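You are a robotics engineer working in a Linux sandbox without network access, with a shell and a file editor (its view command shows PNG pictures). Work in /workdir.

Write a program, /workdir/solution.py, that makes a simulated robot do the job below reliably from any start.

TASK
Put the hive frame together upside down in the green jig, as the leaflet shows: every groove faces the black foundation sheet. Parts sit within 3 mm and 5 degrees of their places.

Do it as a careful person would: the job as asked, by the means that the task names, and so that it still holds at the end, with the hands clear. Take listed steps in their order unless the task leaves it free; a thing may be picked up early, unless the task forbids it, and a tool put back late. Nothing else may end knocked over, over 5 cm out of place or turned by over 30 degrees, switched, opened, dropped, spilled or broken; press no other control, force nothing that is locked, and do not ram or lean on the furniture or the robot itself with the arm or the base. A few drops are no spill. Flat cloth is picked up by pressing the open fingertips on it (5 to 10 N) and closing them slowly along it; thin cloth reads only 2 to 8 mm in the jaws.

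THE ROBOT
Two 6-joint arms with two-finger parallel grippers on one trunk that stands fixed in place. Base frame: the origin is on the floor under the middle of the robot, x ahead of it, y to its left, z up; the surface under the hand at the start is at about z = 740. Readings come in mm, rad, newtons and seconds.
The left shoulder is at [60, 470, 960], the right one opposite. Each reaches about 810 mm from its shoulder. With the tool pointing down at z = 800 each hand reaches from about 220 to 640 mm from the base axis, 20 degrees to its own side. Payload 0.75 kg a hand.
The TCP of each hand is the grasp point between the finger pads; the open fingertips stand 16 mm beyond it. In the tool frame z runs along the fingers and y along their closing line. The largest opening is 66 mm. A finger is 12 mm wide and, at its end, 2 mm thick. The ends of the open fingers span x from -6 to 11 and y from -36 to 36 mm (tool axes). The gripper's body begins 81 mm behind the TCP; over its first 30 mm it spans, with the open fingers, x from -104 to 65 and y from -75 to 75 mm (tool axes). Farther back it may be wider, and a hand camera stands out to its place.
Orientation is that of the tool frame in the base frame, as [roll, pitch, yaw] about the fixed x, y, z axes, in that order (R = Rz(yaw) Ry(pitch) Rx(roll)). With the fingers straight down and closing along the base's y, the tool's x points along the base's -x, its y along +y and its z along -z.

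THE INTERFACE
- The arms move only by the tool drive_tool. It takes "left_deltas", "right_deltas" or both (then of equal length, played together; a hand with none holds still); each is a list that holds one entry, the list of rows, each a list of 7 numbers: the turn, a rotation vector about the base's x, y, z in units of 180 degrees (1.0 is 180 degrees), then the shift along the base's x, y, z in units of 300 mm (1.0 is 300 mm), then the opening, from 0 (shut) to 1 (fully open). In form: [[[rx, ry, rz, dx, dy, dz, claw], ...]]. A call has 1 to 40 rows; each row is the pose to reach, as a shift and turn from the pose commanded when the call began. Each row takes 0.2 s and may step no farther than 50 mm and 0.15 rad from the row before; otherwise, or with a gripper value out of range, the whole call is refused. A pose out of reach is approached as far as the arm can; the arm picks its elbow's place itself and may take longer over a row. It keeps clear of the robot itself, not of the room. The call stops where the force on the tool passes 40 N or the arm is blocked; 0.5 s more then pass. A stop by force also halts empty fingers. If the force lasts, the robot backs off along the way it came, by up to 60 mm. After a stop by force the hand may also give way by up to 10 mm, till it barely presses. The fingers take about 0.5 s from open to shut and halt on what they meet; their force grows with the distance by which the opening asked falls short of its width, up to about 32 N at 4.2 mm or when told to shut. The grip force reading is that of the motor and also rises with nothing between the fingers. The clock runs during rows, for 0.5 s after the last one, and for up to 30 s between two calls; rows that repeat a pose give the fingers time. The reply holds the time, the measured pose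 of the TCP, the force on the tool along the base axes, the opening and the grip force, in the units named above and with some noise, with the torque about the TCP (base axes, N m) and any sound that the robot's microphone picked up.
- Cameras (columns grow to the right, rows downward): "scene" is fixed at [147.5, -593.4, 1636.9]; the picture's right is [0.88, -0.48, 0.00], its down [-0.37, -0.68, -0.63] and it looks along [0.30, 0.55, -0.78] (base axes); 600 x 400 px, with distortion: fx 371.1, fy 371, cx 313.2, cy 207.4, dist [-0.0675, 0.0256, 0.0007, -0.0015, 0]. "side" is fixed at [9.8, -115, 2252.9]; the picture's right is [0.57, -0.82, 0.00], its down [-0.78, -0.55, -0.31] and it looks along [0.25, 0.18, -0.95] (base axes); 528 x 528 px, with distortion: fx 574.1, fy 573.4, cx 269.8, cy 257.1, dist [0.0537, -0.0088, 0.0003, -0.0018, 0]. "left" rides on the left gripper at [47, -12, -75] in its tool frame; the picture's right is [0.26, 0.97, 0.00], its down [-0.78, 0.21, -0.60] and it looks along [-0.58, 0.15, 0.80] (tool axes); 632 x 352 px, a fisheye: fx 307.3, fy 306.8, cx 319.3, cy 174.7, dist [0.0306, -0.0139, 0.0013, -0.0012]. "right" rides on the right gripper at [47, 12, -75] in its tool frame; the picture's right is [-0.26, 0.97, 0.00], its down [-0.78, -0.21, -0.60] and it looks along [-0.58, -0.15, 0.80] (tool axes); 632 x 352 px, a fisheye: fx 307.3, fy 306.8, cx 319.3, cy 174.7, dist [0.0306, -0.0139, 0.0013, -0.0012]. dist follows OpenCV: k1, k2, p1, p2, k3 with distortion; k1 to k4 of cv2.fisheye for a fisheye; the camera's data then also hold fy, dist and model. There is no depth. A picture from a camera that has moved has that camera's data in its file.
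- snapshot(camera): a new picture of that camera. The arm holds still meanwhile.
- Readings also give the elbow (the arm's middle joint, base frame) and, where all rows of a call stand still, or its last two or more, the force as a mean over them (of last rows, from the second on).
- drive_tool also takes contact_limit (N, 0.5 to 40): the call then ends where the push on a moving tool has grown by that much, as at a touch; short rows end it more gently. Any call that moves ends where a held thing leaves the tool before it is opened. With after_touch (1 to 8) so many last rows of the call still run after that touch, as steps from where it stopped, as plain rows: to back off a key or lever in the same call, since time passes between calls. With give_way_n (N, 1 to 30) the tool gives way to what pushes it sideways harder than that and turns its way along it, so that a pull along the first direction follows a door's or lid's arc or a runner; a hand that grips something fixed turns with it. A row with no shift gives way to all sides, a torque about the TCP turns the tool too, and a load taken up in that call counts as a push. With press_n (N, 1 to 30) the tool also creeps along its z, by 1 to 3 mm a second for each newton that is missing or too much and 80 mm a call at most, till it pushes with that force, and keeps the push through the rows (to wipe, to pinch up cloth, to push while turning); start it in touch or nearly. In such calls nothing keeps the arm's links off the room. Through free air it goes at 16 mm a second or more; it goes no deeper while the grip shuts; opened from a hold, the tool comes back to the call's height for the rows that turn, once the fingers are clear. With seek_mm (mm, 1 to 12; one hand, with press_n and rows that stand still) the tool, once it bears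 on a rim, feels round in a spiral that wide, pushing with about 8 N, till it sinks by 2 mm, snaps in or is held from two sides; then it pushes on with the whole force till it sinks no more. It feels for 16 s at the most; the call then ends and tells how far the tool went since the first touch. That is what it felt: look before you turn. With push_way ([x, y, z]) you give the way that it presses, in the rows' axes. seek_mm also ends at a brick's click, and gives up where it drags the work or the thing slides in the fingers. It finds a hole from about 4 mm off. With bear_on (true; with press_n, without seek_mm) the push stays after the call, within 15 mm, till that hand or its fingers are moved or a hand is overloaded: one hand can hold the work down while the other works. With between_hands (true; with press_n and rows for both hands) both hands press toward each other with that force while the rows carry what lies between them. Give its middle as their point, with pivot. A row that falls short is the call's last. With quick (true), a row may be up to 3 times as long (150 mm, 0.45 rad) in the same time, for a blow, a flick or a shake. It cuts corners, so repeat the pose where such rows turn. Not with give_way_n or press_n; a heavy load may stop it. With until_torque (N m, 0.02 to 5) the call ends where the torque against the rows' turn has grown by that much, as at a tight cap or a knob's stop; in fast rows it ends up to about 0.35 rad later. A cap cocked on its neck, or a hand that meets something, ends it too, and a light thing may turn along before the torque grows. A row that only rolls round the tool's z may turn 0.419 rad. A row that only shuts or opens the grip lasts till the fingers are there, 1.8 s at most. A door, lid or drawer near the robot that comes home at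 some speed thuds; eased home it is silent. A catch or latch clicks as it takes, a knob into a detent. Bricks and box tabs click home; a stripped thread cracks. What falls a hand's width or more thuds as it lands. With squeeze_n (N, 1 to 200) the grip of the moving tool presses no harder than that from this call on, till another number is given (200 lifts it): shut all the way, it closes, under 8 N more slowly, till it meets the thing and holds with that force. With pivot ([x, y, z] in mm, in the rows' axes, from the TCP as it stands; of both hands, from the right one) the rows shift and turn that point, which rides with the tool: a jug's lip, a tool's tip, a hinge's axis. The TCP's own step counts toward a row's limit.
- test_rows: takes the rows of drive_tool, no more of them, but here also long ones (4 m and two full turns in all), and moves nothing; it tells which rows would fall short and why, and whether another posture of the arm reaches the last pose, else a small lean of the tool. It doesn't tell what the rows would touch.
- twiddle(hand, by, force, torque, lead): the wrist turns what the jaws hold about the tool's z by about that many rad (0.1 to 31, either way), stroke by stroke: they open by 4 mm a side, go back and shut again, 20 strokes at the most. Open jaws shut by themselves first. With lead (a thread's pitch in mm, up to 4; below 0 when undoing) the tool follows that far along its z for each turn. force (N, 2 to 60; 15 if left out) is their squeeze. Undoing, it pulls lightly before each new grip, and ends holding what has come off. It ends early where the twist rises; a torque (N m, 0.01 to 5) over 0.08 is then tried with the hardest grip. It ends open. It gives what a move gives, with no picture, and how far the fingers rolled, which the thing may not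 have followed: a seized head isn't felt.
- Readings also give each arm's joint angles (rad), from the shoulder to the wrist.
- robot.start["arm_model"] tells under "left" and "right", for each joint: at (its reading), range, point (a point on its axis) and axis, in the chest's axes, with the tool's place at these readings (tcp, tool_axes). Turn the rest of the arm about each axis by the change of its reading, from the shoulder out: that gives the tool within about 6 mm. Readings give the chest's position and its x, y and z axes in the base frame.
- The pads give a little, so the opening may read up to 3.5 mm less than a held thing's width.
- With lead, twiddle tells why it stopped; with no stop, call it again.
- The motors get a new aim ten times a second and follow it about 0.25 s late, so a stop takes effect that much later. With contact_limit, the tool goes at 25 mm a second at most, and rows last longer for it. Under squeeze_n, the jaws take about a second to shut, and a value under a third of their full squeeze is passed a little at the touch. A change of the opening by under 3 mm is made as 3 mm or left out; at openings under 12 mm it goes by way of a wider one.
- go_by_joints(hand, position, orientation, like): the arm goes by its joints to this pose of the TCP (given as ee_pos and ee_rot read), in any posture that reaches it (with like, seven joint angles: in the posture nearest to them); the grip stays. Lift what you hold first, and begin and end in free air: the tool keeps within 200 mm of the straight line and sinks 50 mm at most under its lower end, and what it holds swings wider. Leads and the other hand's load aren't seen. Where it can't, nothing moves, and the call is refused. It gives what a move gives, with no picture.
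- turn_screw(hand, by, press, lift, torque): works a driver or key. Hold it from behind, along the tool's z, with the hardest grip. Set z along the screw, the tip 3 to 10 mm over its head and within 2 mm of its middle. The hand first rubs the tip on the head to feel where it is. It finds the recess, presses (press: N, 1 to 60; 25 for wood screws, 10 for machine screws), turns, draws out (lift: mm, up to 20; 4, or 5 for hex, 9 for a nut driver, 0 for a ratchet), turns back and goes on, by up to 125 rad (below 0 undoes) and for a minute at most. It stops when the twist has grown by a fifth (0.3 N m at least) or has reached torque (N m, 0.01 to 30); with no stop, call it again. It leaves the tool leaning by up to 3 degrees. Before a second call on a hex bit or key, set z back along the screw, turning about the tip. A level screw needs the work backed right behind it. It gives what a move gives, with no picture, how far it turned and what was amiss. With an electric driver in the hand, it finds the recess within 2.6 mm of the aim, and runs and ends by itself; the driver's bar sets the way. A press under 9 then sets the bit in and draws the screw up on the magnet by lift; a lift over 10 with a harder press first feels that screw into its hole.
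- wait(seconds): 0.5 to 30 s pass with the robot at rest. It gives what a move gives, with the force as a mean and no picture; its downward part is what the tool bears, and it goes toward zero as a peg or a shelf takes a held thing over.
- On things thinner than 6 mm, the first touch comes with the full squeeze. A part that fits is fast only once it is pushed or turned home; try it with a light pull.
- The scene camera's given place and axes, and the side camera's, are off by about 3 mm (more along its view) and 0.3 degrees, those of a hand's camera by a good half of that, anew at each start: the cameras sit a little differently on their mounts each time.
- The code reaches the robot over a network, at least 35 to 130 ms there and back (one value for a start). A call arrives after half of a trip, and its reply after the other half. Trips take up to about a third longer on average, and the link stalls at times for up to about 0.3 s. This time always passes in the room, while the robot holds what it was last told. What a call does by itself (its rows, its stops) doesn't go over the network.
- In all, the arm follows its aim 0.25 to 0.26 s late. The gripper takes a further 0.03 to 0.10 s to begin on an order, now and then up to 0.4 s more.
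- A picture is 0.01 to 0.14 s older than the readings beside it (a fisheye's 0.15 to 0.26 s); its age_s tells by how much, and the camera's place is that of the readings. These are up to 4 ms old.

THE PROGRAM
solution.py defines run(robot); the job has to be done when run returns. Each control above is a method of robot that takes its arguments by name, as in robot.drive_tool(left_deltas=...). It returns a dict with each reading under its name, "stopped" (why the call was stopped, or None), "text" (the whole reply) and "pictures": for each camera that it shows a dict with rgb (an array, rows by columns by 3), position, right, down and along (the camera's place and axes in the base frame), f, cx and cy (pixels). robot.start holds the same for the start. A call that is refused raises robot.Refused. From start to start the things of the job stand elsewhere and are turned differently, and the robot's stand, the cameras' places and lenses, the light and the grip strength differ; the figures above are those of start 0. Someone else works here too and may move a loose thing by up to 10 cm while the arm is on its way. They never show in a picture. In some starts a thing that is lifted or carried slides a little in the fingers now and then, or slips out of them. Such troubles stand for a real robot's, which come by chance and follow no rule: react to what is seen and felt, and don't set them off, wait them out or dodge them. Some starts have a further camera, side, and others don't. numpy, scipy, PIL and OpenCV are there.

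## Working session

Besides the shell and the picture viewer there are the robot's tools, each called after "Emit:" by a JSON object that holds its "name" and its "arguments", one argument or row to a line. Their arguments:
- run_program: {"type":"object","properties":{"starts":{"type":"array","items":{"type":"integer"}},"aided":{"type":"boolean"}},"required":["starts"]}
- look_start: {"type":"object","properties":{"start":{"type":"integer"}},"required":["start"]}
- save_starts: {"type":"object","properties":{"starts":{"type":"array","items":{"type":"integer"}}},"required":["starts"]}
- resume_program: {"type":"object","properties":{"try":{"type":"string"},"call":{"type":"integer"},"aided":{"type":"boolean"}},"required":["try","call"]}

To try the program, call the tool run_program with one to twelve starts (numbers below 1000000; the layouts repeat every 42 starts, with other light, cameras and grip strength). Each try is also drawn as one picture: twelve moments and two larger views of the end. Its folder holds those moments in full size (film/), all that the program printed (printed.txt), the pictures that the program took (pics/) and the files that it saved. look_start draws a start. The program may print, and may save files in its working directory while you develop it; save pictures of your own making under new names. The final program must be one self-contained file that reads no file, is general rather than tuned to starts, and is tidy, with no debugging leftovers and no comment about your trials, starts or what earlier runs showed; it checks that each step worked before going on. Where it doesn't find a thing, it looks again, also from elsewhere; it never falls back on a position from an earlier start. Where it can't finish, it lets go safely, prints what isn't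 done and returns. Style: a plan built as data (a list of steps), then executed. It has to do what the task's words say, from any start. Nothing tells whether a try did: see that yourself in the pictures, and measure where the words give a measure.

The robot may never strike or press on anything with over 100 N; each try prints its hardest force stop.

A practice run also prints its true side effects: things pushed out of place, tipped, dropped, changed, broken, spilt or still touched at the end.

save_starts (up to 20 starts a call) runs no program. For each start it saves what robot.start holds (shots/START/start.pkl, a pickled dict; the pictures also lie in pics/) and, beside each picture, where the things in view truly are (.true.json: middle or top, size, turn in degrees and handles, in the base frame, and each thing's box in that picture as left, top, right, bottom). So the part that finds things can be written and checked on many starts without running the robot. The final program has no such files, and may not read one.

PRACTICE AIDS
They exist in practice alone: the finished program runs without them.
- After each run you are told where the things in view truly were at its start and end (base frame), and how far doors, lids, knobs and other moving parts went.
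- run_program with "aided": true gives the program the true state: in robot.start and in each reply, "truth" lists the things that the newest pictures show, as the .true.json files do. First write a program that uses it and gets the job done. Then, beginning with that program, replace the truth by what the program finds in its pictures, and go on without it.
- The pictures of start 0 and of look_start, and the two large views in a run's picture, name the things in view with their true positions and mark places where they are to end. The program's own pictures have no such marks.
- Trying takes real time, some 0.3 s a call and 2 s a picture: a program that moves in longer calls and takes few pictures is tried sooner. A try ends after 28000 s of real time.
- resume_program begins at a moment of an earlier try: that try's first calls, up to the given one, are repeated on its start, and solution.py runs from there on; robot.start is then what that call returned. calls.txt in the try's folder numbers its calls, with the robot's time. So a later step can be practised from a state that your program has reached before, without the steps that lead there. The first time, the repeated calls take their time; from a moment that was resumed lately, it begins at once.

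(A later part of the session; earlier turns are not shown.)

```bash
cd /workdir; cat src/d_belief.py src/e_plan.py
```

```text
# ---------------------------------------------------------------------------------------------------------------------
# What is known: a Kalman filter over the arms' errors, the cameras' mounts and the things' poses

class Belief:
    """Each frame hangs on a parent (or the room) by a fixed pose and an uncertain twist."""

    WOBBLE = spread(0.003, 0.5)

    def __init__(self, frames):
        names = [(hand, part) for hand in HANDS for part in ("offset", "sag")] + list(HANDS) + list(frames)
        self.slot = {name: slice(6 * k, 6 * k + 6) for k, name in enumerate(names)}
        self.x, self.P = np.zeros(6 * len(names)), np.zeros((6 * len(names),) * 2)
        self.anchor, self.joints = {}, {}
        for hand in HANDS:
            self.loosen((hand, "offset"), np.diag([0.025, 0.025, 0.03, 0.04, 0.04, 0.04]) ** 2)
            self.loosen((hand, "sag"), np.diag([0, 0.005, 0.008, 0.02, 0.02, 0]) ** 2)
            self.reset(hand, np.eye(4), self.WOBBLE)

    def reset(self, name, T, covariance, parent=None):
        slot = self.slot[name]
        self.anchor[name] = (parent, T)
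        self.x[slot] = self.P[slot] = self.P[:, slot] = 0
        self.loosen(name, covariance)

    def loosen(self, name, covariance):
        self.P[self.slot[name], self.slot[name]] += covariance

    def set_joints(self, hand, q):
        """Take new readings; the part of the arm's error that has no model is forgotten as the arm moves."""
        travel = norm(q - self.joints.get(hand, q))
        keep, slot = np.exp(-travel / 0.5), self.slot[hand]
        self.joints[hand] = q
        self.x[slot] *= keep
        self.P[slot] *= keep
        self.P[:, slot] *= keep
        self.loosen(hand, (1 - keep ** 2) * self.WOBBLE)

    def joint_error(self, hand, q):
        return self.x[self.slot[hand, "offset"]] + self.x[self.slot[hand, "sag"]] * gravity_lever(hand, q)

    def true_joints(self, hand):
        return self.joints[hand] + self.joint_error(hand, self.joints[hand])

    def joints_for(self, hand, T):
        """The true joint angles that put the tool at T."""
        return inverse(hand, T @ inv(twist(self.x[self.slot[hand]])))

    def frame(self, name):
        """A frame's pose, and how its twist depends on the state."""
        T, B = np.eye(4), np.zeros((6, len(self.x)))
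        if name is None:
            return T, B
        parent, local = self.anchor[name]
        if name in HANDS:
            q = self.true_joints(name)
            T, J = forward(name, q), jacobian(name, q)
            B[:, self.slot[name, "offset"]], B[:, self.slot[name, "sag"]] = J, J * gravity_lever(name, q)
        else:
            T, B = self.frame(parent)
        local = local @ twist(self.x[self.slot[name]])
        B = adjoint(inv(local)) @ B
        B[:, self.slot[name]] += np.eye(6)
        return T @ local, B

    def pose(self, name):
        return self.frame(name)[0]

    def _between(self, base, name):
        (base_pose, base_B), (T, B) = self.frame(base), self.frame(name)
        T = inv(base_pose) @ T
        return T, B - adjoint(inv(T)) @ base_B

    def relative(self, base, name):
        """The pose of one frame in another, and the covariance of its twist."""
        T, B = self._between(base, name)
        return T, B @ self.P @ B.T

    def doubt(self, base, name, points):
        """Covariances, along the room's axes, of where points of one frame lie relative to another."""
        J = self.pose(name)[:3, :3] @ point_jacobian(points)
        return J @ self.relative(base, name)[1] @ J.transpose(0, 2, 1)

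    def hang(self, name, parent):
        """Let a frame ride on another parent from now on."""
        T, B = self._between(parent, name)
        change = np.eye(len(self.x))
        change[self.slot[name]] = B
        self.P = change @ self.P @ change.T
        self.anchor[name], self.x[self.slot[name]] = (parent, T), 0

    def shift(self, name, change):
        """Move a frame by a known amount, given in its own axes."""
        parent, local = self.anchor[name]
        slot, A = self.slot[name], adjoint(inv(change))
        self.anchor[name] = (parent, local @ twist(self.x[slot]) @ change)
        self.x[slot] = 0
        self.P[slot] = A @ self.P[slot]
        self.P[:, slot] = self.P[:, slot] @ A.T

    def update(self, base, name, measured, information, pull=np.zeros(6), noise=np.zeros((6, 6))):
        """Take in a measurement of one frame's pose in another."""
        before = self.x.copy()
        for _ in range(3):
            T, B = self._between(base, name)
            miss = untwist(inv(measured) @ T) + B @ (before - self.x)
            gain = self.P @ B.T @ np.linalg.inv(np.eye(6) + information @ (B @ self.P @ B.T + noise))
            self.x = before + gain @ (pull - information @ miss)
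        self.P -= gain @ information @ B @ self.P
        self.P = (self.P + self.P.T) / 2


# ---------------------------------------------------------------------------------------------------------------------
# Searching for paths, grasps, hand-overs and views. Joint angles here are true ones, not readings.

JOINT_WEIGHT = np.array([1.0, 1.0, 0.8, 0.4, 0.4, 0.25])
STAND_OFF, LEAD_IN, PATH_GAP = 50.0, 30.0, 18.0
HAND_OVER_COST, DROP_COST = 1.2, 0.035


def travel(a, b):
    return norm((a - b) * JOINT_WEIGHT)


def joint_line(hand, a, b, step):
    """Evenly spaced postures after a up to b, such that the tool moves by about `step` from one to the next."""
    T = forward(hand, np.linspace(a, b, 9))
    moves = untwist(inv(T[:-1]) @ T[1:])
    count = 8 * max(norm(moves[:, 3:]).max(), 260 * norm(moves[:, :3]).max()) / step
    return np.linspace(a, b, int(count) + 2)[1:]


def find_path(hand, start, goal, on_tool, solids, others, rng):
    """Postures to pass on the way to the goal, clear of the solids and the other balls; None if there is no way."""
    def clearance(q):
        balls = arm_balls(hand, q, on_tool)
        return balls[..., :3], np.minimum(gaps(balls, solids), ball_gaps(balls, others) - 10)

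    ends, end_gaps = clearance(np.array([start, goal]))

    def is_free(a, b):
        centres, gap = clearance(joint_line(hand, a, b, 16))
        allowed = (end_gaps[:, None] - 1.5 + 0.2 * norm(centres - ends[:, None])).min(0)
        return (gap >= np.minimum(allowed, PATH_GAP)).all()

    if is_free(start, goal):
        return [goal]
    vias = []
    for T in forward(hand, np.array([start, goal])):
        inward = unit((shoulder(hand) - T[:3, 3]) * [1, 1, 0])
        shifts = [up * UP + back * inward for up in (0, 40, 110, 190) for back in (0, 50, 130)][1:]
        vias += [inverse(hand, pose(shifts) @ T), inverse(hand, T @ lift([-50, -120]))]
    mixed = start + (goal - start) * rng.uniform(0, 1, (40, 6))
    mixed += rng.normal(size=(40, 6)) * [0.3, 0.25, 0.3, 0.3, 0.3, 0.3] + [0, -0.35, 0.1, 0, 0, 0]
    vias = np.vstack(vias + [mixed])
    vias = vias[np.isfinite(strain(vias))]
    nodes = np.vstack([start, goal, vias[clearance(vias)[1].min(1) > 6]])
    lengths, checked = travel(nodes[:, None], nodes) + 0.15, set()
    for _ in range(250):
        distances, before = dijkstra(lengths, indices=1, return_predecessors=True)
        if not np.isfinite(distances[0]):
            break
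        route = [0]
        while route[-1] != 1:
            route.append(before[route[-1]])
        for i, j in zip(route, route[1:]):
            if (i, j) not in checked and not is_free(nodes[i], nodes[j]):
                lengths[i, j] = lengths[j, i] = np.inf
                break
            checked.add((i, j))
        else:
            return list(nodes[route[1:]])
    return None


def stroke_cost(hand, stops, widths, solids):
    """What it costs to pass stacks of tool poses (stop, candidate) with the fingers just open around the widths."""
    q = inverse(hand, stops)
    strains = strain(q)
    cost = (strains.max(0) + strains.mean(0)) / 2
    cost[np.abs(np.diff(q, axis=0)).max((0, 2)) > 0.9] = np.inf
    for width in np.unique(widths):
        on_tool = gripper_balls(width + FINGER_ROOM)
        bulky = np.arange(len(on_tool) + 8) >= len(on_tool) - len(BODY_BALLS)
        tightest = np.full(len(cost), 40.0)
        for stop in q:
            some = np.isfinite(cost) & (widths == width) & (tightest > 0)
            gap = gaps(arm_balls(hand, stop[some], on_tool), solids) - np.where(bulky, 5, 1)
            tightest[some] = np.minimum(tightest[some], gap.min(1))
        cost += np.where(tightest > 0, np.clip(1 - tightest / 7, 0, 1) ** 2, np.inf)
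    return cost


def grasp_stops(tools, rise):
    """Backed off, at the part, and raised with it."""
    return np.stack([tools @ lift(-STAND_OFF), tools @ lift(-0.4 * STAND_OFF), tools]
                    + [lift(rise * share) @ tools for share in (0.25, 0.6, 1)])


def placing_costs(hand, kind, seat, grasps, solids):
    """For each grasp: the cost of the best way to seat the part, with its symmetry's index and its drop."""
    best = np.full((len(grasps.cost), 3), np.inf)
    for drop in kind.drops:
        for k, symmetry in enumerate(kind.symmetries):
            some = np.flatnonzero(best[:, 0] > DROP_COST * drop + 0.3)
            stops = grasp_stops(lift(drop) @ seat @ symmetry @ grasps.tool[some], kind.gate + LEAD_IN - drop)
            cost = stroke_cost(hand, stops, grasps.width[some], solids) + DROP_COST * drop
            better = cost < best[some, 0]
            best[some[better], 0], best[some[better], 1:] = cost[better], (k, drop)
    return best.T


def varied_best(grasps, cost, count=70):
    """The cheapest grasps, leaving out those that are much like a cheaper one; the given cost is added to theirs."""
    total = grasps.cost + cost
    order = np.argsort(total)[:np.isfinite(total).sum()]
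    tools = grasps.tool[order]
    key = np.round(np.hstack([tools[:, :3, 3] / 18, tools[:, :3, Z] * 2.5, tools[:, :3, X] * 0.7])) + 0.0
    order = order[np.sort(np.unique(key, axis=0, return_index=True)[1])[:count]]
    return Grasps(grasps.tool[order], grasps.width[order], total[order])


def gripper_gap(giver, taker):
    """How near two grippers on one part come while one arrives and the other leaves."""
    balls = [moved(g.tool @ lift([0, -22, -STAND_OFF]), gripper_balls(g.width + FINGER_ROOM)) for g in (giver, taker)]
    return min(ball_gaps(balls[0], balls[1][0]).min(), ball_gaps(balls[1][1:], balls[0][0]).min())


def find_meeting(hand, giver, taker, shape, now, solids, rng):
    """A pose for the part at which the other hand can take it over, with its cost; None if there is none."""
    count = 2500
    turns = Rotation.random(count, random_state=rng).as_matrix()
    middles = rng.uniform((330, -130, 900), (470, 130, 1100), (count, 3))
    T = pose(middles, turns) @ pose(-shape.middle)
    cost, postures = 0.002 * (middles[:, Z] - 900), []
    for name, grasp in ((hand, giver), (OTHER[hand], taker)):
        tools = T @ grasp.tool
        q = inverse(name, np.stack([tools, tools @ lift(-STAND_OFF)]))
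        twisting = np.abs((np.cross(middles - tools[:, :3, 3], UP) * tools[:, :3, Y]).sum(1))
        cost += strain(q).sum(0) + 0.25 * travel(q[0], now[name]) + 0.006 * twisting
        cost[np.abs(q[0] - q[1]).max(1) > 0.7] = np.inf
        postures.append((name, q, gripper_balls(FULL_OPENING)))
    for k in np.argsort(cost)[:min(25, np.isfinite(cost).sum())]:
        a, b = (arm_balls(name, q[:, k], on_tool) for name, q, on_tool in postures)
        part = moved(T[k], part_balls(shape))
        apart = min(ball_gaps(a[:, -8:], b).min(), ball_gaps(b[:, -8:], a).min())
        if apart > 20 and min(gaps(balls, solids).min() for balls in (a, b, part)) > 25:
            return cost[k], T[k]
    return None


def find_hand_over(hand, givers, takers, shape, now, solids, rng):
    """The cheapest (cost, giver, taker, pose of the part) among the grasps of this hand and of the other."""
    facing = givers.tool[:, :3, Z] @ takers.tool[:, :3, Z].T
    costs = givers.cost[:, None] + takers.cost + HAND_OVER_COST + 0.8 * np.maximum(facing, 0)
    best, meetings = (np.inf, None, None, None), 0
    for i, j in zip(*np.unravel_index(np.argsort(costs, axis=None)[:2500], costs.shape)):
        if costs[i, j] > best[0] - 0.2 or meetings == 14:
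            break
        giver, taker = pick_out(givers, i), pick_out(takers, j)
        gap = gripper_gap(giver, taker)
        cost = costs[i, j] + 0.05 * max(0, 26 - gap)
        if gap > 12 and cost < best[0] - 0.1:
            meetings += 1
            meeting = find_meeting(hand, giver, taker, shape, now, solids, rng)
            if meeting and cost + 0.3 * meeting[0] < best[0]:
                best = (cost + 0.3 * meeting[0], giver, taker, meeting[1])
    return best


def part_balls(shape):
    points = shape.grid(24)
    return np.column_stack([points, np.full(len(points), 2.0)])


Sight = namedtuple("Sight", "points doubts distance facing", defaults=((120, 280), None))


def doubts_after(sight, eyes, seen):
    """The covariances of the sight's points after a picture from each of the eyes."""
    lines = sight.points - eyes[:, None]
    across = np.eye(3) - unit(lines)[..., None] * unit(lines)[..., None, :]
    sharpness = seen / (0.1 + 0.0014 * norm(lines)) ** 2
    return np.linalg.inv(np.linalg.inv(sight.doubts + 1e-3 * np.eye(3)) + across * sharpness[..., None, None])


def doubt_size(doubts):
    """Root mean square deviation; height counts less."""
    return np.sqrt((np.diagonal(doubts, axis1=-2, axis2=-1) @ [1, 1, 0.25]).mean(-1))


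def rank_views(hand, lens, mount, sight, now, solids, blockers, keep_off, rng):
    """Postures, best first, from which the hand's camera sees the sight's points, with the doubts left after each."""
    count, on_tool = 5000, gripper_balls(FULL_OPENING)
    fingers = moved(inv(mount), finger_balls(FULL_OPENING))
    aims = lens.rays(rng.uniform(lens.size * [0.3, 0.15], lens.size * [0.7, 0.8], (400, 2)))
    aims = aims[~behind_balls(aims * 200, fingers, 9)]
    aims = aims[rng.integers(len(aims), size=count)]
    targets = sight.points[rng.integers(len(sight.points), size=count)]
    targets += rng.integers(2, size=(count, 1)) * (sight.points.mean(0) - targets)
    back = unit(rng.normal(size=(count, 3)))
    back[:, Z] = np.abs(back[:, Z]) + 0.2
    eyes = targets + unit(back) * rng.uniform(*sight.distance, (count, 1))
    turns = frame_along(-back, rng.normal(size=(count, 3))) @ frame_along(aims, [1, 0, 0]).transpose(0, 2, 1)
    q = np.vstack([now, inverse(hand, pose(eyes, turns) @ inv(mount))])
    q = q[np.isfinite(strain(q))]
    cameras = forward(hand, q) @ mount
    eyes, local = cameras[:, :3, 3], apply(inv(cameras), sight.points)
    seen = lens.shows(lens.project(local), 25) & (local[..., Z] > 20) & ~behind_balls(local, fingers, 6)
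    seen &= ~behind_balls(local, moved(inv(cameras), blockers), 4)
    seen &= ~behind_boxes(eyes, sight.points, [solid for solid in solids if solid is not UNSEEN])
    if sight.facing is not None:
        seen &= np.abs(unit(sight.points - eyes[:, None]) @ sight.facing) > 0.55
    after = doubts_after(sight, eyes, seen)
    cost = np.log(doubt_size(after)) + view_effort(q, now) + np.where(seen.any(1), 0, np.inf)
    order = np.argsort(cost)[:min(400, np.isfinite(cost).sum())]
    balls = arm_balls(hand, q[order], on_tool)
    order = order[(gaps(balls, solids).min(1) > 22) & (ball_gaps(balls, keep_off).min(1) > 32)]
    unlike = []
    for k in order:
        if len(unlike) < 12 and (norm(eyes[unlike] - eyes[k]) > 45).all():
            unlike.append(k)
    return list(zip(q[unlike], after[unlike]))


def view_effort(q, now):
    return 0.08 * travel(q, now) + 0.1 * strain(q)
```

```bash
cd /workdir; cat src/f_robot.py
```

```text
# ---------------------------------------------------------------------------------------------------------------------
# Driving the soft arms

class Arm:
    """Turns wanted joint readings into rows, leading each joint by its sag and by the play that its friction leaves."""

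    PLAY = np.array([0.0028, 0.014, 0.0065, 0.002, 0.002, 0.002])
    SAG = np.array([0, 0.013, 0.009, 0.02, 0.02, 0])
    SOFT = 0.3

    def __init__(self, hand):
        self.hand = hand
        self.command, self.in_step = None, False
        self.asked = self.opening = FULL_OPENING

    def resting(self, q):
        return q - self.SAG * gravity_lever(self.hand, q)

    def commands(self, now, path):
        """The commands for a path of readings; each joint's play is taken up before it has to move."""
        path = np.vstack([now, path, path[-1]])
        index = np.arange(len(path))
        going = path[np.minimum(index + 5, index[-1])] - path[np.maximum(index - 6, 0)]
        return self.resting(path) + self.PLAY * np.tanh(going / (self.SOFT * self.PLAY))

    def calls(self, commands):
        """The rows for the commands, call by call."""
        commands, steps = np.maximum(commands, [-9, -9, STRAIGHT_ELBOW + 0.12, -9, -9, -9]), []
        for a, b in zip([self.command, *commands], commands):
            steps += list(joint_line(self.hand, a, b, 37))
        for first in range(0, len(steps), 40):
            origin, T = forward(self.hand, self.command), forward(self.hand, np.array(steps[first:first + 40]))
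            turns = Rotation.from_matrix(T[:, :3, :3] @ origin[:3, :3].T).as_rotvec() / np.pi
            rows = np.column_stack([turns, (T - origin)[:, :3, 3] / 300, np.full(len(T), self.asked / FULL_OPENING)])
            self.command = steps[first:first + 40][-1]
            yield rows.tolist()


def tool_reading(reply, hand):
    return pose(reply[hand + "_ee_pos"], Rotation.from_euler("xyz", reply[hand + "_ee_rot"]).as_matrix())


class Cell:
    """The robot with what it knows of its work place: moving, looking and gripping."""

    def __init__(self, robot):
        self.robot, self.rng = robot, np.random.default_rng(0)
        pictures = robot.start["pictures"]
        self.fixed_cameras = [name for name in pictures if name not in HANDS]
        self.belief = Belief(list(SHAPES) + [(name, "camera") for name in pictures])
        self.arms = {hand: Arm(hand) for hand in HANDS}
        self.lenses = {name: Lens(data) for name, data in pictures.items()}
        self.mounts, self.greys = {}, {}
        self.known, self.held, self.grooves = [], {}, {}
        self.surveyed, self.reserved = False, {}
        self.read(robot.start)
        for name, data in pictures.items():
            if name in HANDS:
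                self.mounts[name] = inv(tool_reading(robot.start, name)) @ camera_pose(data)
                self.belief.reset((name, "camera"), self.mounts[name], spread(0.003, (1.2, 1.2, 1.8)), name)
            else:
                self.belief.reset((name, "camera"), camera_pose(data), spread(0.005, (3, 3, 6)))

    def read(self, reply):
        for hand, arm in self.arms.items():
            self.belief.set_joints(hand, inverse(hand, tool_reading(reply, hand)))
            arm.opening = reply[hand + "_opening"]

    # The model of the room

    def solids(self, *left_out):
        things = [(self.belief.pose(name), SHAPES[name].boxes) for name in self.known if name not in left_out]
        return [FURNITURE] + things + ([] if self.surveyed else [UNSEEN])

    def balls(self, hand):
        return arm_balls(hand, self.belief.true_joints(hand), gripper_balls(self.arms[hand].opening))

    def load(self, hand):
        """The balls of the gripper and of what it holds."""
        balls = gripper_balls(max(self.arms[hand].opening, self.arms[hand].asked))
        if hand not in self.held:
            return balls
        return np.vstack([balls, moved(self.in_hand(hand), part_balls(SHAPES[self.held[hand]]))])

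    def in_hand(self, hand):
        return self.belief.relative(hand, self.held[hand])[0]

    # Moving

    def drive(self, hand, commands):
        """Send commands; False if the arm was stopped on the way."""
        arm, arrived = self.arms[hand], True
        for rows in arm.calls(commands):
            reply = self.robot.drive_tool(**{hand + "_deltas": [rows]})
            self.read(reply)
            if reply["stopped"] or "out of reach" in reply["text"]:
                arm.command, arm.in_step, arrived = self.belief.joints[hand], False, False
                break
        for holder, part in list(self.held.items()):
            if self.arms[holder].opening < 0.3 * KINDS[part].grasps.width.min():
                del self.held[holder]
                self.forget(part)
                raise Setback(f"the {part} left the {holder} hand")
        return arrived

    def follow(self, hand, path):
        """Pass true joint angles; False if the arm was stopped on the way."""
        readings = path - self.belief.joint_error(hand, np.array(path))
        return self.drive(hand, self.arms[hand].commands(self.belief.joints[hand], readings))

    def get_in_step(self, hand):
        """Make the commanded pose a known one."""
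        arm = self.arms[hand]
        if not arm.in_step:
            q = self.belief.joints[hand]
            arm.command = arm.resting(q)
            T = forward(hand, arm.command)
            self.read(self.robot.go_by_joints(hand=hand, position=T[:3, 3].tolist(), like=np.insert(q, 2, 0).tolist(),
                                              orientation=Rotation.from_matrix(T[:3, :3]).as_euler("xyz").tolist()))
            arm.in_step = True

    def path_to(self, hand, goal):
        return find_path(hand, self.belief.true_joints(hand), goal, self.load(hand), self.solids(self.held.get(hand)),
                         self.balls(OTHER[hand]), self.rng)

    def pass_through(self, hand, corners):
        self.get_in_step(hand)
        path = [self.belief.true_joints(hand)]
        for corner in corners:
            path += [*joint_line(hand, path[-1], corner, 26 if hand in self.held else 34), corner]
        if not self.follow(hand, path[1:]):
            raise Setback(f"the {hand} arm was stopped")

    def go(self, hand, goal):
        """Go round all things to a posture; an idle other arm makes way."""
        other = OTHER[hand]
        crowded = ball_gaps(arm_balls(hand, goal, self.load(hand)), self.balls(other)).min() < 45
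        if crowded and other not in self.held:
            self.park(other)
        corners = self.path_to(hand, goal)
        if corners is None and other not in self.held:
            self.park(other)
            corners = self.path_to(hand, goal)
        if corners is None:
            raise Setback(f"no way for the {hand} arm")
        self.pass_through(hand, corners)

    def park(self, hand):
        goal = np.array([0.35, -0.2, 1.6, 0.0, 1.4, 0.0])
        corners = self.path_to(hand, goal)
        if corners is None:
            raise Setback(f"no way back for the {hand} arm")
        self.pass_through(hand, corners)

    def straight(self, hand, T, step):
        """The postures that move the tool straight to T."""
        start = self.belief.pose(hand)
        change = untwist(inv(start) @ T)
        count = int(max(norm(change[3:]), 200 * norm(change[:3])) / step) + 1
        path = self.belief.joints_for(hand, start @ twist(np.outer(np.arange(1, count + 1) / count, change)))
        if np.abs(np.diff(np.vstack([self.belief.true_joints(hand), path]), axis=0)).max() > 0.6:
            raise Setback(f"the {hand} arm can't move straight there")
        return path

    def slide(self, hand, T):
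        if not self.follow(hand, self.straight(hand, T, 8)):
            raise Setback(f"the {hand} arm was stopped")

    GAIN, ROW, STEP = 0.4, 1.6, 6
    def creep(self, hand, T, onward, point=np.zeros(3), push=3.0):
        """Go onward to T in short, slow steps that keep a point of the tool in line. False if held up.

        What the point falls short of one step is added to the next, up to `push` mm.
        """
        def miss(goal):
            return ((goal - self.belief.pose(hand)) @ np.r_[point, 1])[:3]

        aside, along, stalls = np.zeros(3), 0.0, 0
        for _ in range(70):
            ahead = miss(T) @ onward
            if ahead < 1.0 or stalls == 3:
                break
            step = min(ahead, self.STEP)
            goal = pose((step - ahead) * onward) @ T
            if not self.follow(hand, self.straight(hand, pose(aside + along * onward) @ goal, self.ROW)):
                return False
            short = miss(goal) @ onward
            aside = aside + self.GAIN * (miss(goal) - short * onward)
            aside, along = aside - shrunk(aside, 3), np.clip(along + self.GAIN * short, -2, push)
            stalls = stalls + 1 if step - short < 0.6 else 0
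        return ahead < 1.0

    def stir(self, hand):
        """Ease off upward with two small level circles."""
        angles = np.linspace(0, 4 * np.pi, 25)
        shifts = about(Z, angles)[..., X] * 4 * np.sin(angles / 4)[:, None] + np.linspace(0, 5 * UP, 25)
        self.drive(hand, inverse(hand, pose(shifts) @ forward(hand, self.arms[hand].command)))

    def set_opening(self, hand, opening):
        arm = self.arms[hand]
        if opening != arm.asked:
            arm.asked = min(opening, FULL_OPENING)
            self.drive(hand, [arm.command] * 4)

    # Looking

    def snap(self, camera):
        data = self.robot.snapshot(camera=camera)["pictures"][camera]
        if camera in HANDS:
            self.belief.set_joints(camera, inverse(camera, camera_pose(data) @ inv(self.mounts[camera])))
        return self.develop(camera, data)

    def develop(self, camera, data):
        picture = Picture(data, self.belief.pose((camera, "camera")), self.blockers(self.belief, camera),
                          self.greys.get(camera))
        self.greys[camera] = picture.grey
        return picture

    def blockers(self, belief, camera):
        """The balls of the arms in a camera's frame."""
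        balls = [moved(belief.pose(hand), finger_balls(self.arms[hand].opening)) if hand == camera
                 else self.balls(hand) for hand in HANDS]
        return moved(inv(belief.pose((camera, "camera"))), np.vstack(balls))

    def scene(self, belief, camera, left_out):
        to_camera = inv(belief.pose((camera, "camera")))
        return [(SHAPES[name], to_camera @ belief.pose(name)) for name in self.known if name != left_out]

    def slack(self, name, turn, shift):
        """A covariance for how a thing may have slid: between the pads if it is held, else on what it stands on."""
        for hand, part in self.held.items():
            if part == name:
                return spread(turn * np.array([0.15, 1, 0.15]), shift * np.array([1, 0.05, 1]), inv(self.in_hand(hand)))
        level = pose(SHAPES[name].middle, self.belief.pose(name)[:3, :3].T)
        return spread(turn * np.array([0.4, 0.4, 1]), shift * np.array([1, 1, 0.4]), level)

    def measure(self, camera, picture, name):
        """Fit one thing to a picture. True if it is there, False if it is not, None if the picture doesn't tell."""
        eye, others = (camera, "camera"), self.scene(self.belief, camera, name)
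        guess, covariance = self.belief.relative(eye, name)
        slacks = [0] if name == "jig" else [0, self.slack(name, 0.04, 3), self.slack(name, 0.15, 10)]
        best, fits = None, []
        for doubt, slack in enumerate(slacks):
            fit = fit_shape(picture, SHAPES[name], guess, covariance + slack, others, self.rng)
            if fit is None:
                break
            fits.append(fit)
            merit = fit.matched - 0.07 * doubt
            if merit > 0.5 and fit.filled > 0.7 and surprise(fit, guess, covariance + slack) < 30:
                if best is None or merit > best[0]:
                    best = (merit, fit, slack)
                if best[0] > 0.72:
                    break
        if best is None:
            return False if fits and fits[0].seen > 60 and fits[0].matched < 0.35 else None
        _, fit, slack = best
        self.belief.loosen(name, slack)
        self.belief.update(eye, name, fit.pose, fit.information, fit.pull, fit.noise)
        if name in KINDS and KINDS[name].groove:
            self.weigh_groove(name, groove_evidence(picture, SHAPES[name], KINDS[name].groove, fit.pose, others))
        return True

    def weigh_groove(self, name, evidence):
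        """Turn the part over in the model when most pictures have its groove on the other face."""
        self.grooves[name] = self.grooves.get(name, 0) + evidence
        if self.grooves[name] < 0:
            self.belief.shift(name, half_turn(SHAPES[name], KINDS[name].groove.along))
            self.grooves[name] *= -1

    def look(self, camera, names, picture=None):
        picture = picture or self.snap(camera)
        names = [name for name in dict.fromkeys(["jig", *names]) if name in self.known]
        return {name: self.measure(camera, picture, name) for name in names}

    def foresee(self, hand, q, names):
        """The belief as it should be after a picture of some things from the posture q."""
        belief, eye = copy.deepcopy(self.belief), (hand, "camera")
        belief.set_joints(hand, q - belief.joint_error(hand, q))
        view = View(self.lenses[hand], self.blockers(belief, hand))
        for name in names:
            T = belief.relative(eye, name)[0]
            edges = outline(view, SHAPES[name], T, self.scene(belief, hand, name))
            if not too_few(edges):
                downward = unit(belief.pose(eye)[:3, 3] - apply(belief.pose(name), edges.points))[:, Z]
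                weight = np.where(edges.crease, 0.1, 0.5) * np.clip(downward / 0.55, 0.4, 1) ** 2
                information, _ = edge_information(view.lens, T, edges, weight, 0 * weight)
                belief.update(eye, name, T, information, noise=fit_noise(T, edges))
        return belief

    def viewpoints(self, hand, sight):
        self.set_opening(hand, FULL_OPENING)
        other = self.balls(OTHER[hand])
        keep_off = np.vstack([other, self.reserved.get(OTHER[hand], other)])
        return rank_views(hand, self.lenses[hand], self.belief.relative(hand, (hand, "camera"))[0], sight,
                          self.belief.true_joints(hand), self.solids(), other, keep_off, self.rng)

    def try_to_go(self, hand, q):
        if travel(q, self.belief.true_joints(hand)) > 0:
            corners = self.path_to(hand, q)
            if corners is None:
                return False
            self.pass_through(hand, corners)
        return True

    def aim(self, hand, sight, names, doubts, worth=np.inf):
        """Put the camera where a picture of some things leaves the least doubts(belief). With `worth`, it has to be
        a new place that leaves less than that."""
        now, options = self.belief.true_joints(hand), []
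        for q, _ in self.viewpoints(hand, sight):
            left = doubt_size(doubts(self.foresee(hand, q, names)))
            if worth == np.inf or (left < worth and travel(q, now) > 0.15):
                options.append((np.log(left) + view_effort(q, now), q))
        return any(self.try_to_go(hand, q) for _, q in sorted(options, key=lambda option: option[0])[:4])

    def add(self, name, T, turn, shift):
        """Take a thing as standing at about T; turn and shift are deviations along the room's axes."""
        self.belief.reset(name, T, spread(turn, shift, pose(SHAPES[name].middle, T[:3, :3].T)))
        self.grooves.pop(name, None)
        if name not in self.known:
            self.known.append(name)

    def forget(self, name):
        if name in self.known:
            self.known.remove(name)

    # Gripping

    def grip(self, hand, part, width):
        """Shut the fingers on a part; the pads centre and align it. False if they don't find it."""
        self.set_opening(hand, 0)
        if not max(width - 4, 0.3 * width) < self.arms[hand].opening < width + 2.5:
            return False
        self.belief.hang(part, hand)
        T, middle = self.belief.relative(hand, part)[0], SHAPES[part].middle
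        self.belief.loosen(part, spread((0.04, 0.015, 0.04), (0.7, 3, 0.7), inv(T)))
        normal = T[:3, np.abs(T[Y, :3]).argmax()]
        T = twist(np.r_[np.cross(normal * np.sign(normal[Y]), [0, 1, 0]), 0, 0, 0]) @ T
        T[Y, 3] -= apply(T, [middle])[0, Y]
        to_tool = adjoint(T)
        self.belief.update(hand, part, T, to_tool.T @ np.diag([1, 0, 1, 0, 0, 0] / np.float64(0.012 ** 2)
                                                              + [0, 0, 0, 0, 1 / 0.4 ** 2, 0]) @ to_tool)
        self.held = {hand: part}
        return True
```

```bash
cd /workdir; cat src/g_job.py
```

```text
# ---------------------------------------------------------------------------------------------------------------------
# The job

END_SIDES = {"end bar A": 1, "end bar B": -1}
AREAS = {"middle": box((500, 620), (-160, -50, 60, 170), (TABLE_Z,)),
         "right": box((380, 520, 660), (-480, -380, -280, -170), (TABLE_Z,)),
         "left": box((380, 520, 660), (160, 270, 380, 490), (TABLE_Z + 50,))}
ANY_YAW = np.radians(np.arange(0, 360, 5))
YAWS = {"jig": ANY_YAW[:36], "leaflet": ANY_YAW[44:65]}


class Job(Cell):
    """The steps of the assembly."""

    def __init__(self, robot):
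        super().__init__(robot)
        self.placed, self.taken = [], set()

    # Finding things

    def sweep(self, hand, area, count):
        """Pictures of an area from well above it, each with its camera's pose."""
        views, doubts = [], np.tile(400 * np.eye(3), (len(area), 1, 1))
        for _ in range(count):
            for q, after in self.viewpoints(hand, Sight(area, doubts, (330, 460)))[:5]:
                if self.try_to_go(hand, q):
                    doubts, picture = after, self.snap(hand)
                    self.look(hand, [], picture)
                    views.append((picture, self.belief.pose((hand, "camera"))))
                    break
        return views

    def fixed_views(self):
        return [(self.snap(camera), self.belief.pose((camera, "camera"))) for camera in self.fixed_cameras]

    def search(self, views, members, yaws=ANY_YAW, count=1):
        known = [(SHAPES[name], self.belief.pose(name)) for name in self.known if name not in members]
        return search_table(views, [(SHAPES[name], T) for name, T in members.items()], known, yaws, count)

    def find_group(self, group, views):
        members = {name: T for name, T in GROUPS[group].items() if name not in self.taken}
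        score, T = self.search(views, members, YAWS.get(group, ANY_YAW))[0]
        if score < 0.3:
            return False
        for name, local in members.items():
            tilt = 0.015 if name in (*END_BARS, "sheet", "leaflet") else 0.002
            self.add(name, T @ local, (tilt, tilt, 0.06), (15, 15, 0.3) if group in YAWS else (6, 6, 0.4))
        return True

    def find_jig(self):
        """Find the jig, and from it the first estimate of each arm's errors."""
        for _ in range(4):
            self.forget("jig")
            views = {}
            for hand in HANDS:
                self.get_in_step(hand)
                views.update(zip([hand], self.sweep(hand, AREAS["middle"], 1)))
            views = {**dict(zip(self.fixed_cameras, self.fixed_views())), **views}
            if self.find_group("jig", list(views.values())):
                seen = {camera: self.look(camera, [], picture)["jig"] for camera, (picture, _) in views.items()}
                if all(seen.get(hand) for hand in HANDS):
                    return
        raise Setback("the jig was not found")

    def survey(self):
        """Find the rest and the rack with their parts, and the leaflet."""
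        missing = ["leaflet", "rest", "rack"]
        views = []
        for _ in range(3):
            for hand in HANDS:
                views += self.sweep(hand, AREAS["middle"], 1) + self.sweep(hand, AREAS[hand], 2)
            fixed = self.fixed_views()
            views += fixed
            missing = [group for group in missing if not self.find_group(group, views)]
            if not missing:
                for camera, (picture, _) in zip(self.fixed_cameras, fixed):
                    self.look(camera, ["leaflet"], picture)
                self.surveyed = True
                return
        raise Setback("not found: " + ", ".join(missing))

    def company(self, part):
        """The things to fit along with a part: those in the jig, and those that it came with."""
        group = next(names for names in GROUPS.values() if part in names)
        return ["jig", *self.placed, part] + [name for name in group if part not in self.taken and name not in self.taken]

    def key_points(self, part):
        shape = SHAPES[part]
        reach = 0.85 * (shape.high - shape.middle)
        return np.unique(shape.middle + box(*((-r, r) if r > 50 else (0,) for r in reach)), axis=0)

    def inspect(self, hand, part):
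        """Look at a part until its place and the side of its groove are clear. False if it is not there."""
        groove, points, seen = KINDS[part].groove, self.key_points(part), False

        def doubts(belief):
            return belief.doubt(hand, part, points)

        for count in range(4):
            T = self.belief.pose(part)
            unsure = groove is not None and self.grooves.get(part, 0) < 0.7
            if seen and not unsure and doubt_size(doubts(self.belief)) < 3:
                break
            sight = Sight(apply(T, points), doubts(self.belief) + np.eye(3), (150, 300),
                          T[:3, :3] @ groove.facing if unsure else None)
            if self.aim(hand, sight, [part], doubts, 1e3 if count else np.inf):
                there = self.look(hand, self.company(part))[part]
                if there is False and not seen:
                    return False
                seen = seen or there
        return bool(seen)

    def nearer_hand(self, part):
        return min(HANDS, key=lambda hand: norm(self.belief.pose(part)[:3, 3] - shoulder(hand)))

    def locate(self, part):
        if part not in self.known or not self.inspect(self.nearer_hand(part), part):
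            self.rediscover(part)

    def rediscover(self, part):
        """Search for a part that is not where it was: with the things that it came with, else lying on the table."""
        group = next(group for group, names in GROUPS.items() if part in names)
        hand, last = self.nearer_hand(part), self.belief.pose(part)[:3, 3] * [1, 1, 0] + TABLE_Z * UP
        self.forget(part)
        self.park(OTHER[hand])
        views = self.sweep(hand, last + box((-140, 0, 140), (-140, 0, 140), (20,)), 3) + self.fixed_views()
        if part not in self.taken and self.find_group(group, views) and self.inspect(self.nearer_hand(part), part):
            return
        self.forget(part)
        self.taken.add(part)
        places = [(score, T @ lying) for lying in lying_poses(SHAPES[part])
                  for score, T in self.search(views, {part: lying}, count=2)]
        for score, T in sorted(places, key=lambda place: -place[0])[:4]:
            if score > 0.25:
                self.add(part, T, (0.03, 0.03, 0.06), (6, 6, 3))
                if self.inspect(self.nearer_hand(part), part):
                    return
                self.forget(part)
        raise Setback(f"the {part} was not found")

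    # Where the parts belong

    def seat(self, part, height=0.0):
        """The pose for a part at a height over its seat, in line with what it has to enter."""
        jig = self.belief.pose("jig")
        if part == "top bar":
            return jig @ lift(height)
        if part in END_BARS:
            side = END_SIDES[part]
            necks = apply(self.belief.relative("jig", "top bar")[0], [(-SLOT_X, 0, 0), (SLOT_X, 0, 0)])
            return jig @ pose((side * SLOT_X, necks[(side * necks[:, X]).argmax(), Y], height), about(Z, -side * np.pi / 2))
        z = NOTCH_Z if part == "bottom bar" else min(SHEET_Z + height, NOTCH_Z)
        left, right = (apply(self.belief.relative("jig", name)[0], [(0, 0, z)])[0] for name in END_BARS)
        turn = about(Z, np.arctan2(*(left - right)[[Y, X]]))
        return jig @ pose((*(left + right)[:2] / 2, height + (NOTCH_Z if part == "bottom bar" else SHEET_Z)), turn)

    def mates(self, part):
        """What the part has to enter."""
        return ["jig"] if part == "top bar" else ["top bar"] if part in END_BARS else list(END_BARS)

    def offset_from(self, part, T):
        """How far the part's middle is off the pose T, along the room's axes, and by what angle it is turned."""
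        middle, actual = [SHAPES[part].middle], self.belief.pose(part)
        turn = min(norm(untwist(inv(T @ symmetry) @ actual)[:3]) for symmetry in KINDS[part].symmetries)
        return (apply(actual, middle) - apply(T, middle))[0], turn

    def is_seated(self, part):
        shift, turn = self.offset_from(part, self.seat(part))
        return norm(shift) < 2.5 and turn < 0.07

    # Choosing grasps

    def rise(self, part):
        """How far a part has to be lifted to come clear."""
        balls, solids = moved(self.belief.pose(part), part_balls(SHAPES[part])), self.solids(part)
        return next((h for h in range(40, 170, 10) if gaps(moved(lift(h), balls), solids).min() > 14), 170)

    def postures(self):
        return {hand: self.belief.true_joints(hand) for hand in HANDS}

    def placing(self, hand, part, grasps):
        return placing_costs(hand, KINDS[part], self.seat(part), grasps, self.solids(part))

    def choose_grasp(self, part):
        """The hand and grasp with which the part gets home most easily, be it by way of the other hand."""
        grasps, solids = KINDS[part].grasps, self.solids(part)
        stops = grasp_stops(self.belief.pose(part) @ grasps.tool, self.rise(part))
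        picking = {hand: stroke_cost(hand, stops, grasps.width, solids) for hand in HANDS}
        placing = {hand: self.placing(hand, part, grasps)[0] for hand in HANDS}
        options = []
        for hand in HANDS:
            for onward in (placing[hand], 20):
                total = grasps.cost + picking[hand] + onward
                options.append((total.min(), hand, pick_out(grasps, total.argmin())))
        for hand in HANDS:
            givers, takers = varied_best(grasps, picking[hand]), varied_best(grasps, placing[OTHER[hand]])
            least = givers.cost.min(initial=np.inf) + takers.cost.min(initial=np.inf) + HAND_OVER_COST
            if least < min(option[0] for option in options):
                cost, giver, _, _ = find_hand_over(hand, givers, takers, SHAPES[part], self.postures(), solids, self.rng)
                options.append((cost, hand, giver))
        cost, hand, grasp = min(options, key=lambda option: option[0])
        if not np.isfinite(cost):
            raise Setback(f"the {part} can't be gripped where it is")
        return hand, grasp

    def own_grasp(self, hand):
        return Grasps(inv(self.in_hand(hand))[None], np.array([self.arms[hand].opening + 0.6]), np.zeros(1))

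    def choose_hand_over(self, hand, part, direct_cost):
        """The other hand's grasp and the pose at which to pass the part, if that is better than the direct way."""
        if direct_cost < HAND_OVER_COST + 0.5:
            return None
        grasps, own = KINDS[part].grasps, self.own_grasp(hand)
        setting = (SHAPES[part], self.postures(), self.solids(part), self.rng)
        takers = varied_best(grasps, self.placing(OTHER[hand], part, grasps)[0], 200)
        cost, _, taker, T = find_hand_over(hand, own, takers, *setting)
        if not np.isfinite(min(cost, direct_cost)):
            finals = varied_best(grasps, self.placing(hand, part, grasps)[0], 4)
            middles = varied_best(grasps, self.rng.uniform(0, 1, len(grasps.cost)), 200)
            passable = [any(gripper_gap(pick_out(middles, i), pick_out(finals, j)) > 16 for j in range(len(finals.cost)))
                        for i in range(len(middles.cost))]
            cost, _, taker, T = find_hand_over(hand, own, pick_out(middles, np.array(passable)), *setting)
        return (taker, T) if cost < direct_cost - 0.5 else None

    # Handling a part

    def close_in(self, hand, part, grasp):
        """Bring the fingers round a part and shut them."""
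        def tool(back):
            return self.belief.pose(part) @ grasp.tool @ lift(-back)

        self.set_opening(hand, FULL_OPENING)
        self.go(hand, self.belief.joints_for(hand, tool(STAND_OFF)))
        expected = tool(0)
        if self.look(hand, self.company(part))[part] is False or norm((tool(0) - expected)[:3, 3]) > 15:
            raise Setback(f"the {part} is not where it was")
        self.set_opening(hand, grasp.width + FINGER_ROOM)
        if not (self.creep(hand, tool(0), tool(0)[:3, Z]) and self.grip(hand, part, grasp.width)):
            self.let_go(hand, grasp.width)
            raise Setback(f"the {hand} hand missed the {part}")

    def let_go(self, hand, width):
        self.set_opening(hand, width + FINGER_ROOM)
        self.slide(hand, self.belief.pose(hand) @ lift(-STAND_OFF))

    def pick(self, part):
        hand, grasp = self.choose_grasp(part)
        rise, neighbours = self.rise(part), [name for name in self.company(part)[1:] if name in self.known]
        self.close_in(hand, part, grasp)
        self.taken.add(part)
        self.slide(hand, lift(rise) @ self.belief.pose(hand))
        for name in neighbours:
            self.belief.loosen(name, self.slack(name, 0.01, 0.3 if name in self.placed else 2))
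        self.look(hand, neighbours)

    def hand_over(self, hand, part, taker, T):
        other, width = OTHER[hand], self.own_grasp(hand).width[0]
        self.go(hand, self.belief.joints_for(hand, T @ inv(self.in_hand(hand))))
        self.belief.loosen(part, self.slack(part, 0.04, 2))
        self.look(hand, [part])
        if not self.inspect(other, part):
            raise Setback(f"the {part} was not seen in the {hand} hand")
        if gripper_gap(pick_out(self.own_grasp(hand), 0), taker) < 7:
            raise Setback(f"the {part} has slid too far in the {hand} hand")
        self.close_in(other, part, taker)
        self.let_go(hand, width)

    def watch(self, hand, part, accuracy, looks):
        """Let the hand look, from where it tells most, at the part's tips and at what they have to enter."""
        tips, names, seen = KINDS[part].tips, self.company(part), False

        def doubts(belief):
            return np.array([min((belief.doubt(mate, part, tip[None])[0] for mate in self.mates(part)), key=np.trace)
                             for tip in tips])

        for count in range(looks):
            now = doubts(self.belief)
            if seen and doubt_size(now) < accuracy:
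                break
            points = apply(self.belief.pose(part), tips)
            sight = Sight(np.vstack([points + 15 * UP, points - 25 * UP]), np.vstack([now, now]))
            if self.aim(hand, sight, names, doubts, 0.9 * doubt_size(now) if seen else 1e3 if count else np.inf):
                seen = self.look(hand, names)[part] or seen
            elif seen:
                break
        return seen

    def carrying(self, hand, part, height):
        """The tool's pose that holds the part at a height over its seat."""
        return self.seat(part, height) @ inv(self.in_hand(hand))

    def descend(self, hand, part, height, tolerance, steering):
        return self.creep(hand, self.carrying(hand, part, height), -UP, apply(self.in_hand(hand), KINDS[part].tips),
                          tolerance, steering)

    def line_up(self, hand, part):
        """Bring the part's tips just over their places, under the eyes of both hands."""
        tips, gate = KINDS[part].tips, KINDS[part].gate
        for attempt in range(3):
            if attempt:
                self.slide(hand, self.carrying(hand, part, gate + LEAD_IN))
            for height in (gate + 9, gate):
                self.descend(hand, part, height, 0.6, 12)
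                self.belief.loosen(part, self.slack(part, 0.003, 0.2))
                for camera in HANDS:
                    self.look(camera, self.company(part))
            miss = apply(self.belief.pose(part), tips) - apply(self.seat(part, gate), tips)
            if norm(miss[:, :2]).max() < 1.1:
                break

    def lower(self, hand, part, drop):
        """Lower the part to the drop, with a slight stirring where it catches. False if it doesn't get there."""
        for _ in range(3):
            if self.descend(hand, part, drop, 1.5, 2.5):
                break
            self.stir(hand)
        self.belief.loosen(part, self.slack(part, 0.015, 1))
        self.jostle()
        self.look(hand, self.company(part))
        self.watch(OTHER[hand], part, 1.0, 2)
        tips = KINDS[part].tips
        return (apply(self.belief.pose(part), tips) - apply(self.seat(part, drop), tips))[:, Z].max() < 4

    def jostle(self):
        """Allow for the parts in the jig having been nudged."""
        for name in self.placed:
            turn, shift = ((0.001, 0.001, 0.003), 0.3) if name == "top bar" else (0.01, 0.3)
            self.belief.loosen(name, spread(turn, shift))

    def put(self, hand, part, symmetry):
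        kind, other = KINDS[part], OTHER[hand]
        self.belief.shift(part, kind.symmetries[symmetry])
        stops = grasp_stops(self.carrying(hand, part, 0), kind.gate + LEAD_IN)
        self.reserved = {hand: arm_balls(hand, inverse(hand, stops), self.load(hand)).reshape(-1, 4)}
        if ball_gaps(self.balls(other), self.reserved[hand]).min() < 30:
            self.park(other)
        self.go(hand, self.belief.joints_for(hand, self.carrying(hand, part, kind.gate + LEAD_IN)))
        self.belief.loosen(part, self.slack(part, 0.04, 2))
        self.look(hand, self.company(part))
        if not self.watch(other, part, 0.45, 4):
            raise Setback(f"the {part} was not seen in the {hand} hand")
        (cost,), _, (drop,) = placing_costs(hand, kind._replace(symmetries=[np.eye(4)]), self.seat(part),
                                            self.own_grasp(hand), self.solids(part))
        if not np.isfinite(cost):
            raise Setback(f"the {part} has slid too far in the {hand} hand")
        self.line_up(hand, part)
        if not self.lower(hand, part, drop):
            self.slide(hand, self.carrying(hand, part, kind.gate + LEAD_IN))
            raise Setback(f"the {part} did not go in")
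        width = self.own_grasp(hand).width[0]
        self.held = {}
        self.belief.hang(part, None)
        self.belief.shift(part, inv(self.belief.pose(part)) @ self.seat(part))
        self.belief.loosen(part, spread(0.02, (1.5, 1.5, 2 + 0.5 * drop)))
        self.let_go(hand, width)
        self.reserved = {}
        self.jostle()
        self.look(hand, self.company(part))
        if not self.watch(other, part, 0.5, 3):
            raise Setback(f"the {part} was not seen in its seat")

    def bring(self, part):
        """Get the part from wherever it is into its seat."""
        if not self.held:
            self.locate(part)
            if self.is_seated(part):
                return
            self.pick(part)
        for _ in range(3):
            hand, = self.held
            (cost,), (symmetry,), _ = self.placing(hand, part, self.own_grasp(hand))
            passing = self.choose_hand_over(hand, part, cost)
            if passing:
                self.hand_over(hand, part, *passing)
            elif np.isfinite(cost):
                self.put(hand, part, int(symmetry))
                return
        raise Setback(f"no hand can take the {part} to its seat")

    def fit(self, part):
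        for _ in range(6):
            try:
                self.bring(part)
                if self.is_seated(part):
                    self.placed.append(part)
                    return
            except Setback as setback:
                print(f"{part}: {setback}")
                self.reserved = {}
        raise Setback(f"the {part} is not in its seat")

    def stand_back(self):
        for hand in HANDS:
            self.park(hand)


PLAN = [
    ("find the jig", Job.find_jig),
    ("find the parts", Job.survey),
    ("lay in the top bar", Job.fit, "top bar"),
    ("stand the left end bar on it", Job.fit, "end bar A"),
    ("stand the right end bar on it", Job.fit, "end bar B"),
    ("slide in the sheet", Job.fit, "sheet"),
    ("set the bottom bar on top", Job.fit, "bottom bar"),
    ("take the hands away", Job.stand_back),
]


def run(robot):
    job = Job(robot)
    for number, (_, step, *arguments) in enumerate(PLAN):
        try:
            step(job, *arguments)
        except (Setback, robot.Refused) as reason:
            print(f"Stopped: {reason}. Not done: {'; '.join(title for title, *_ in PLAN[number:])}.")
            return
    print("The frame is together.")
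```

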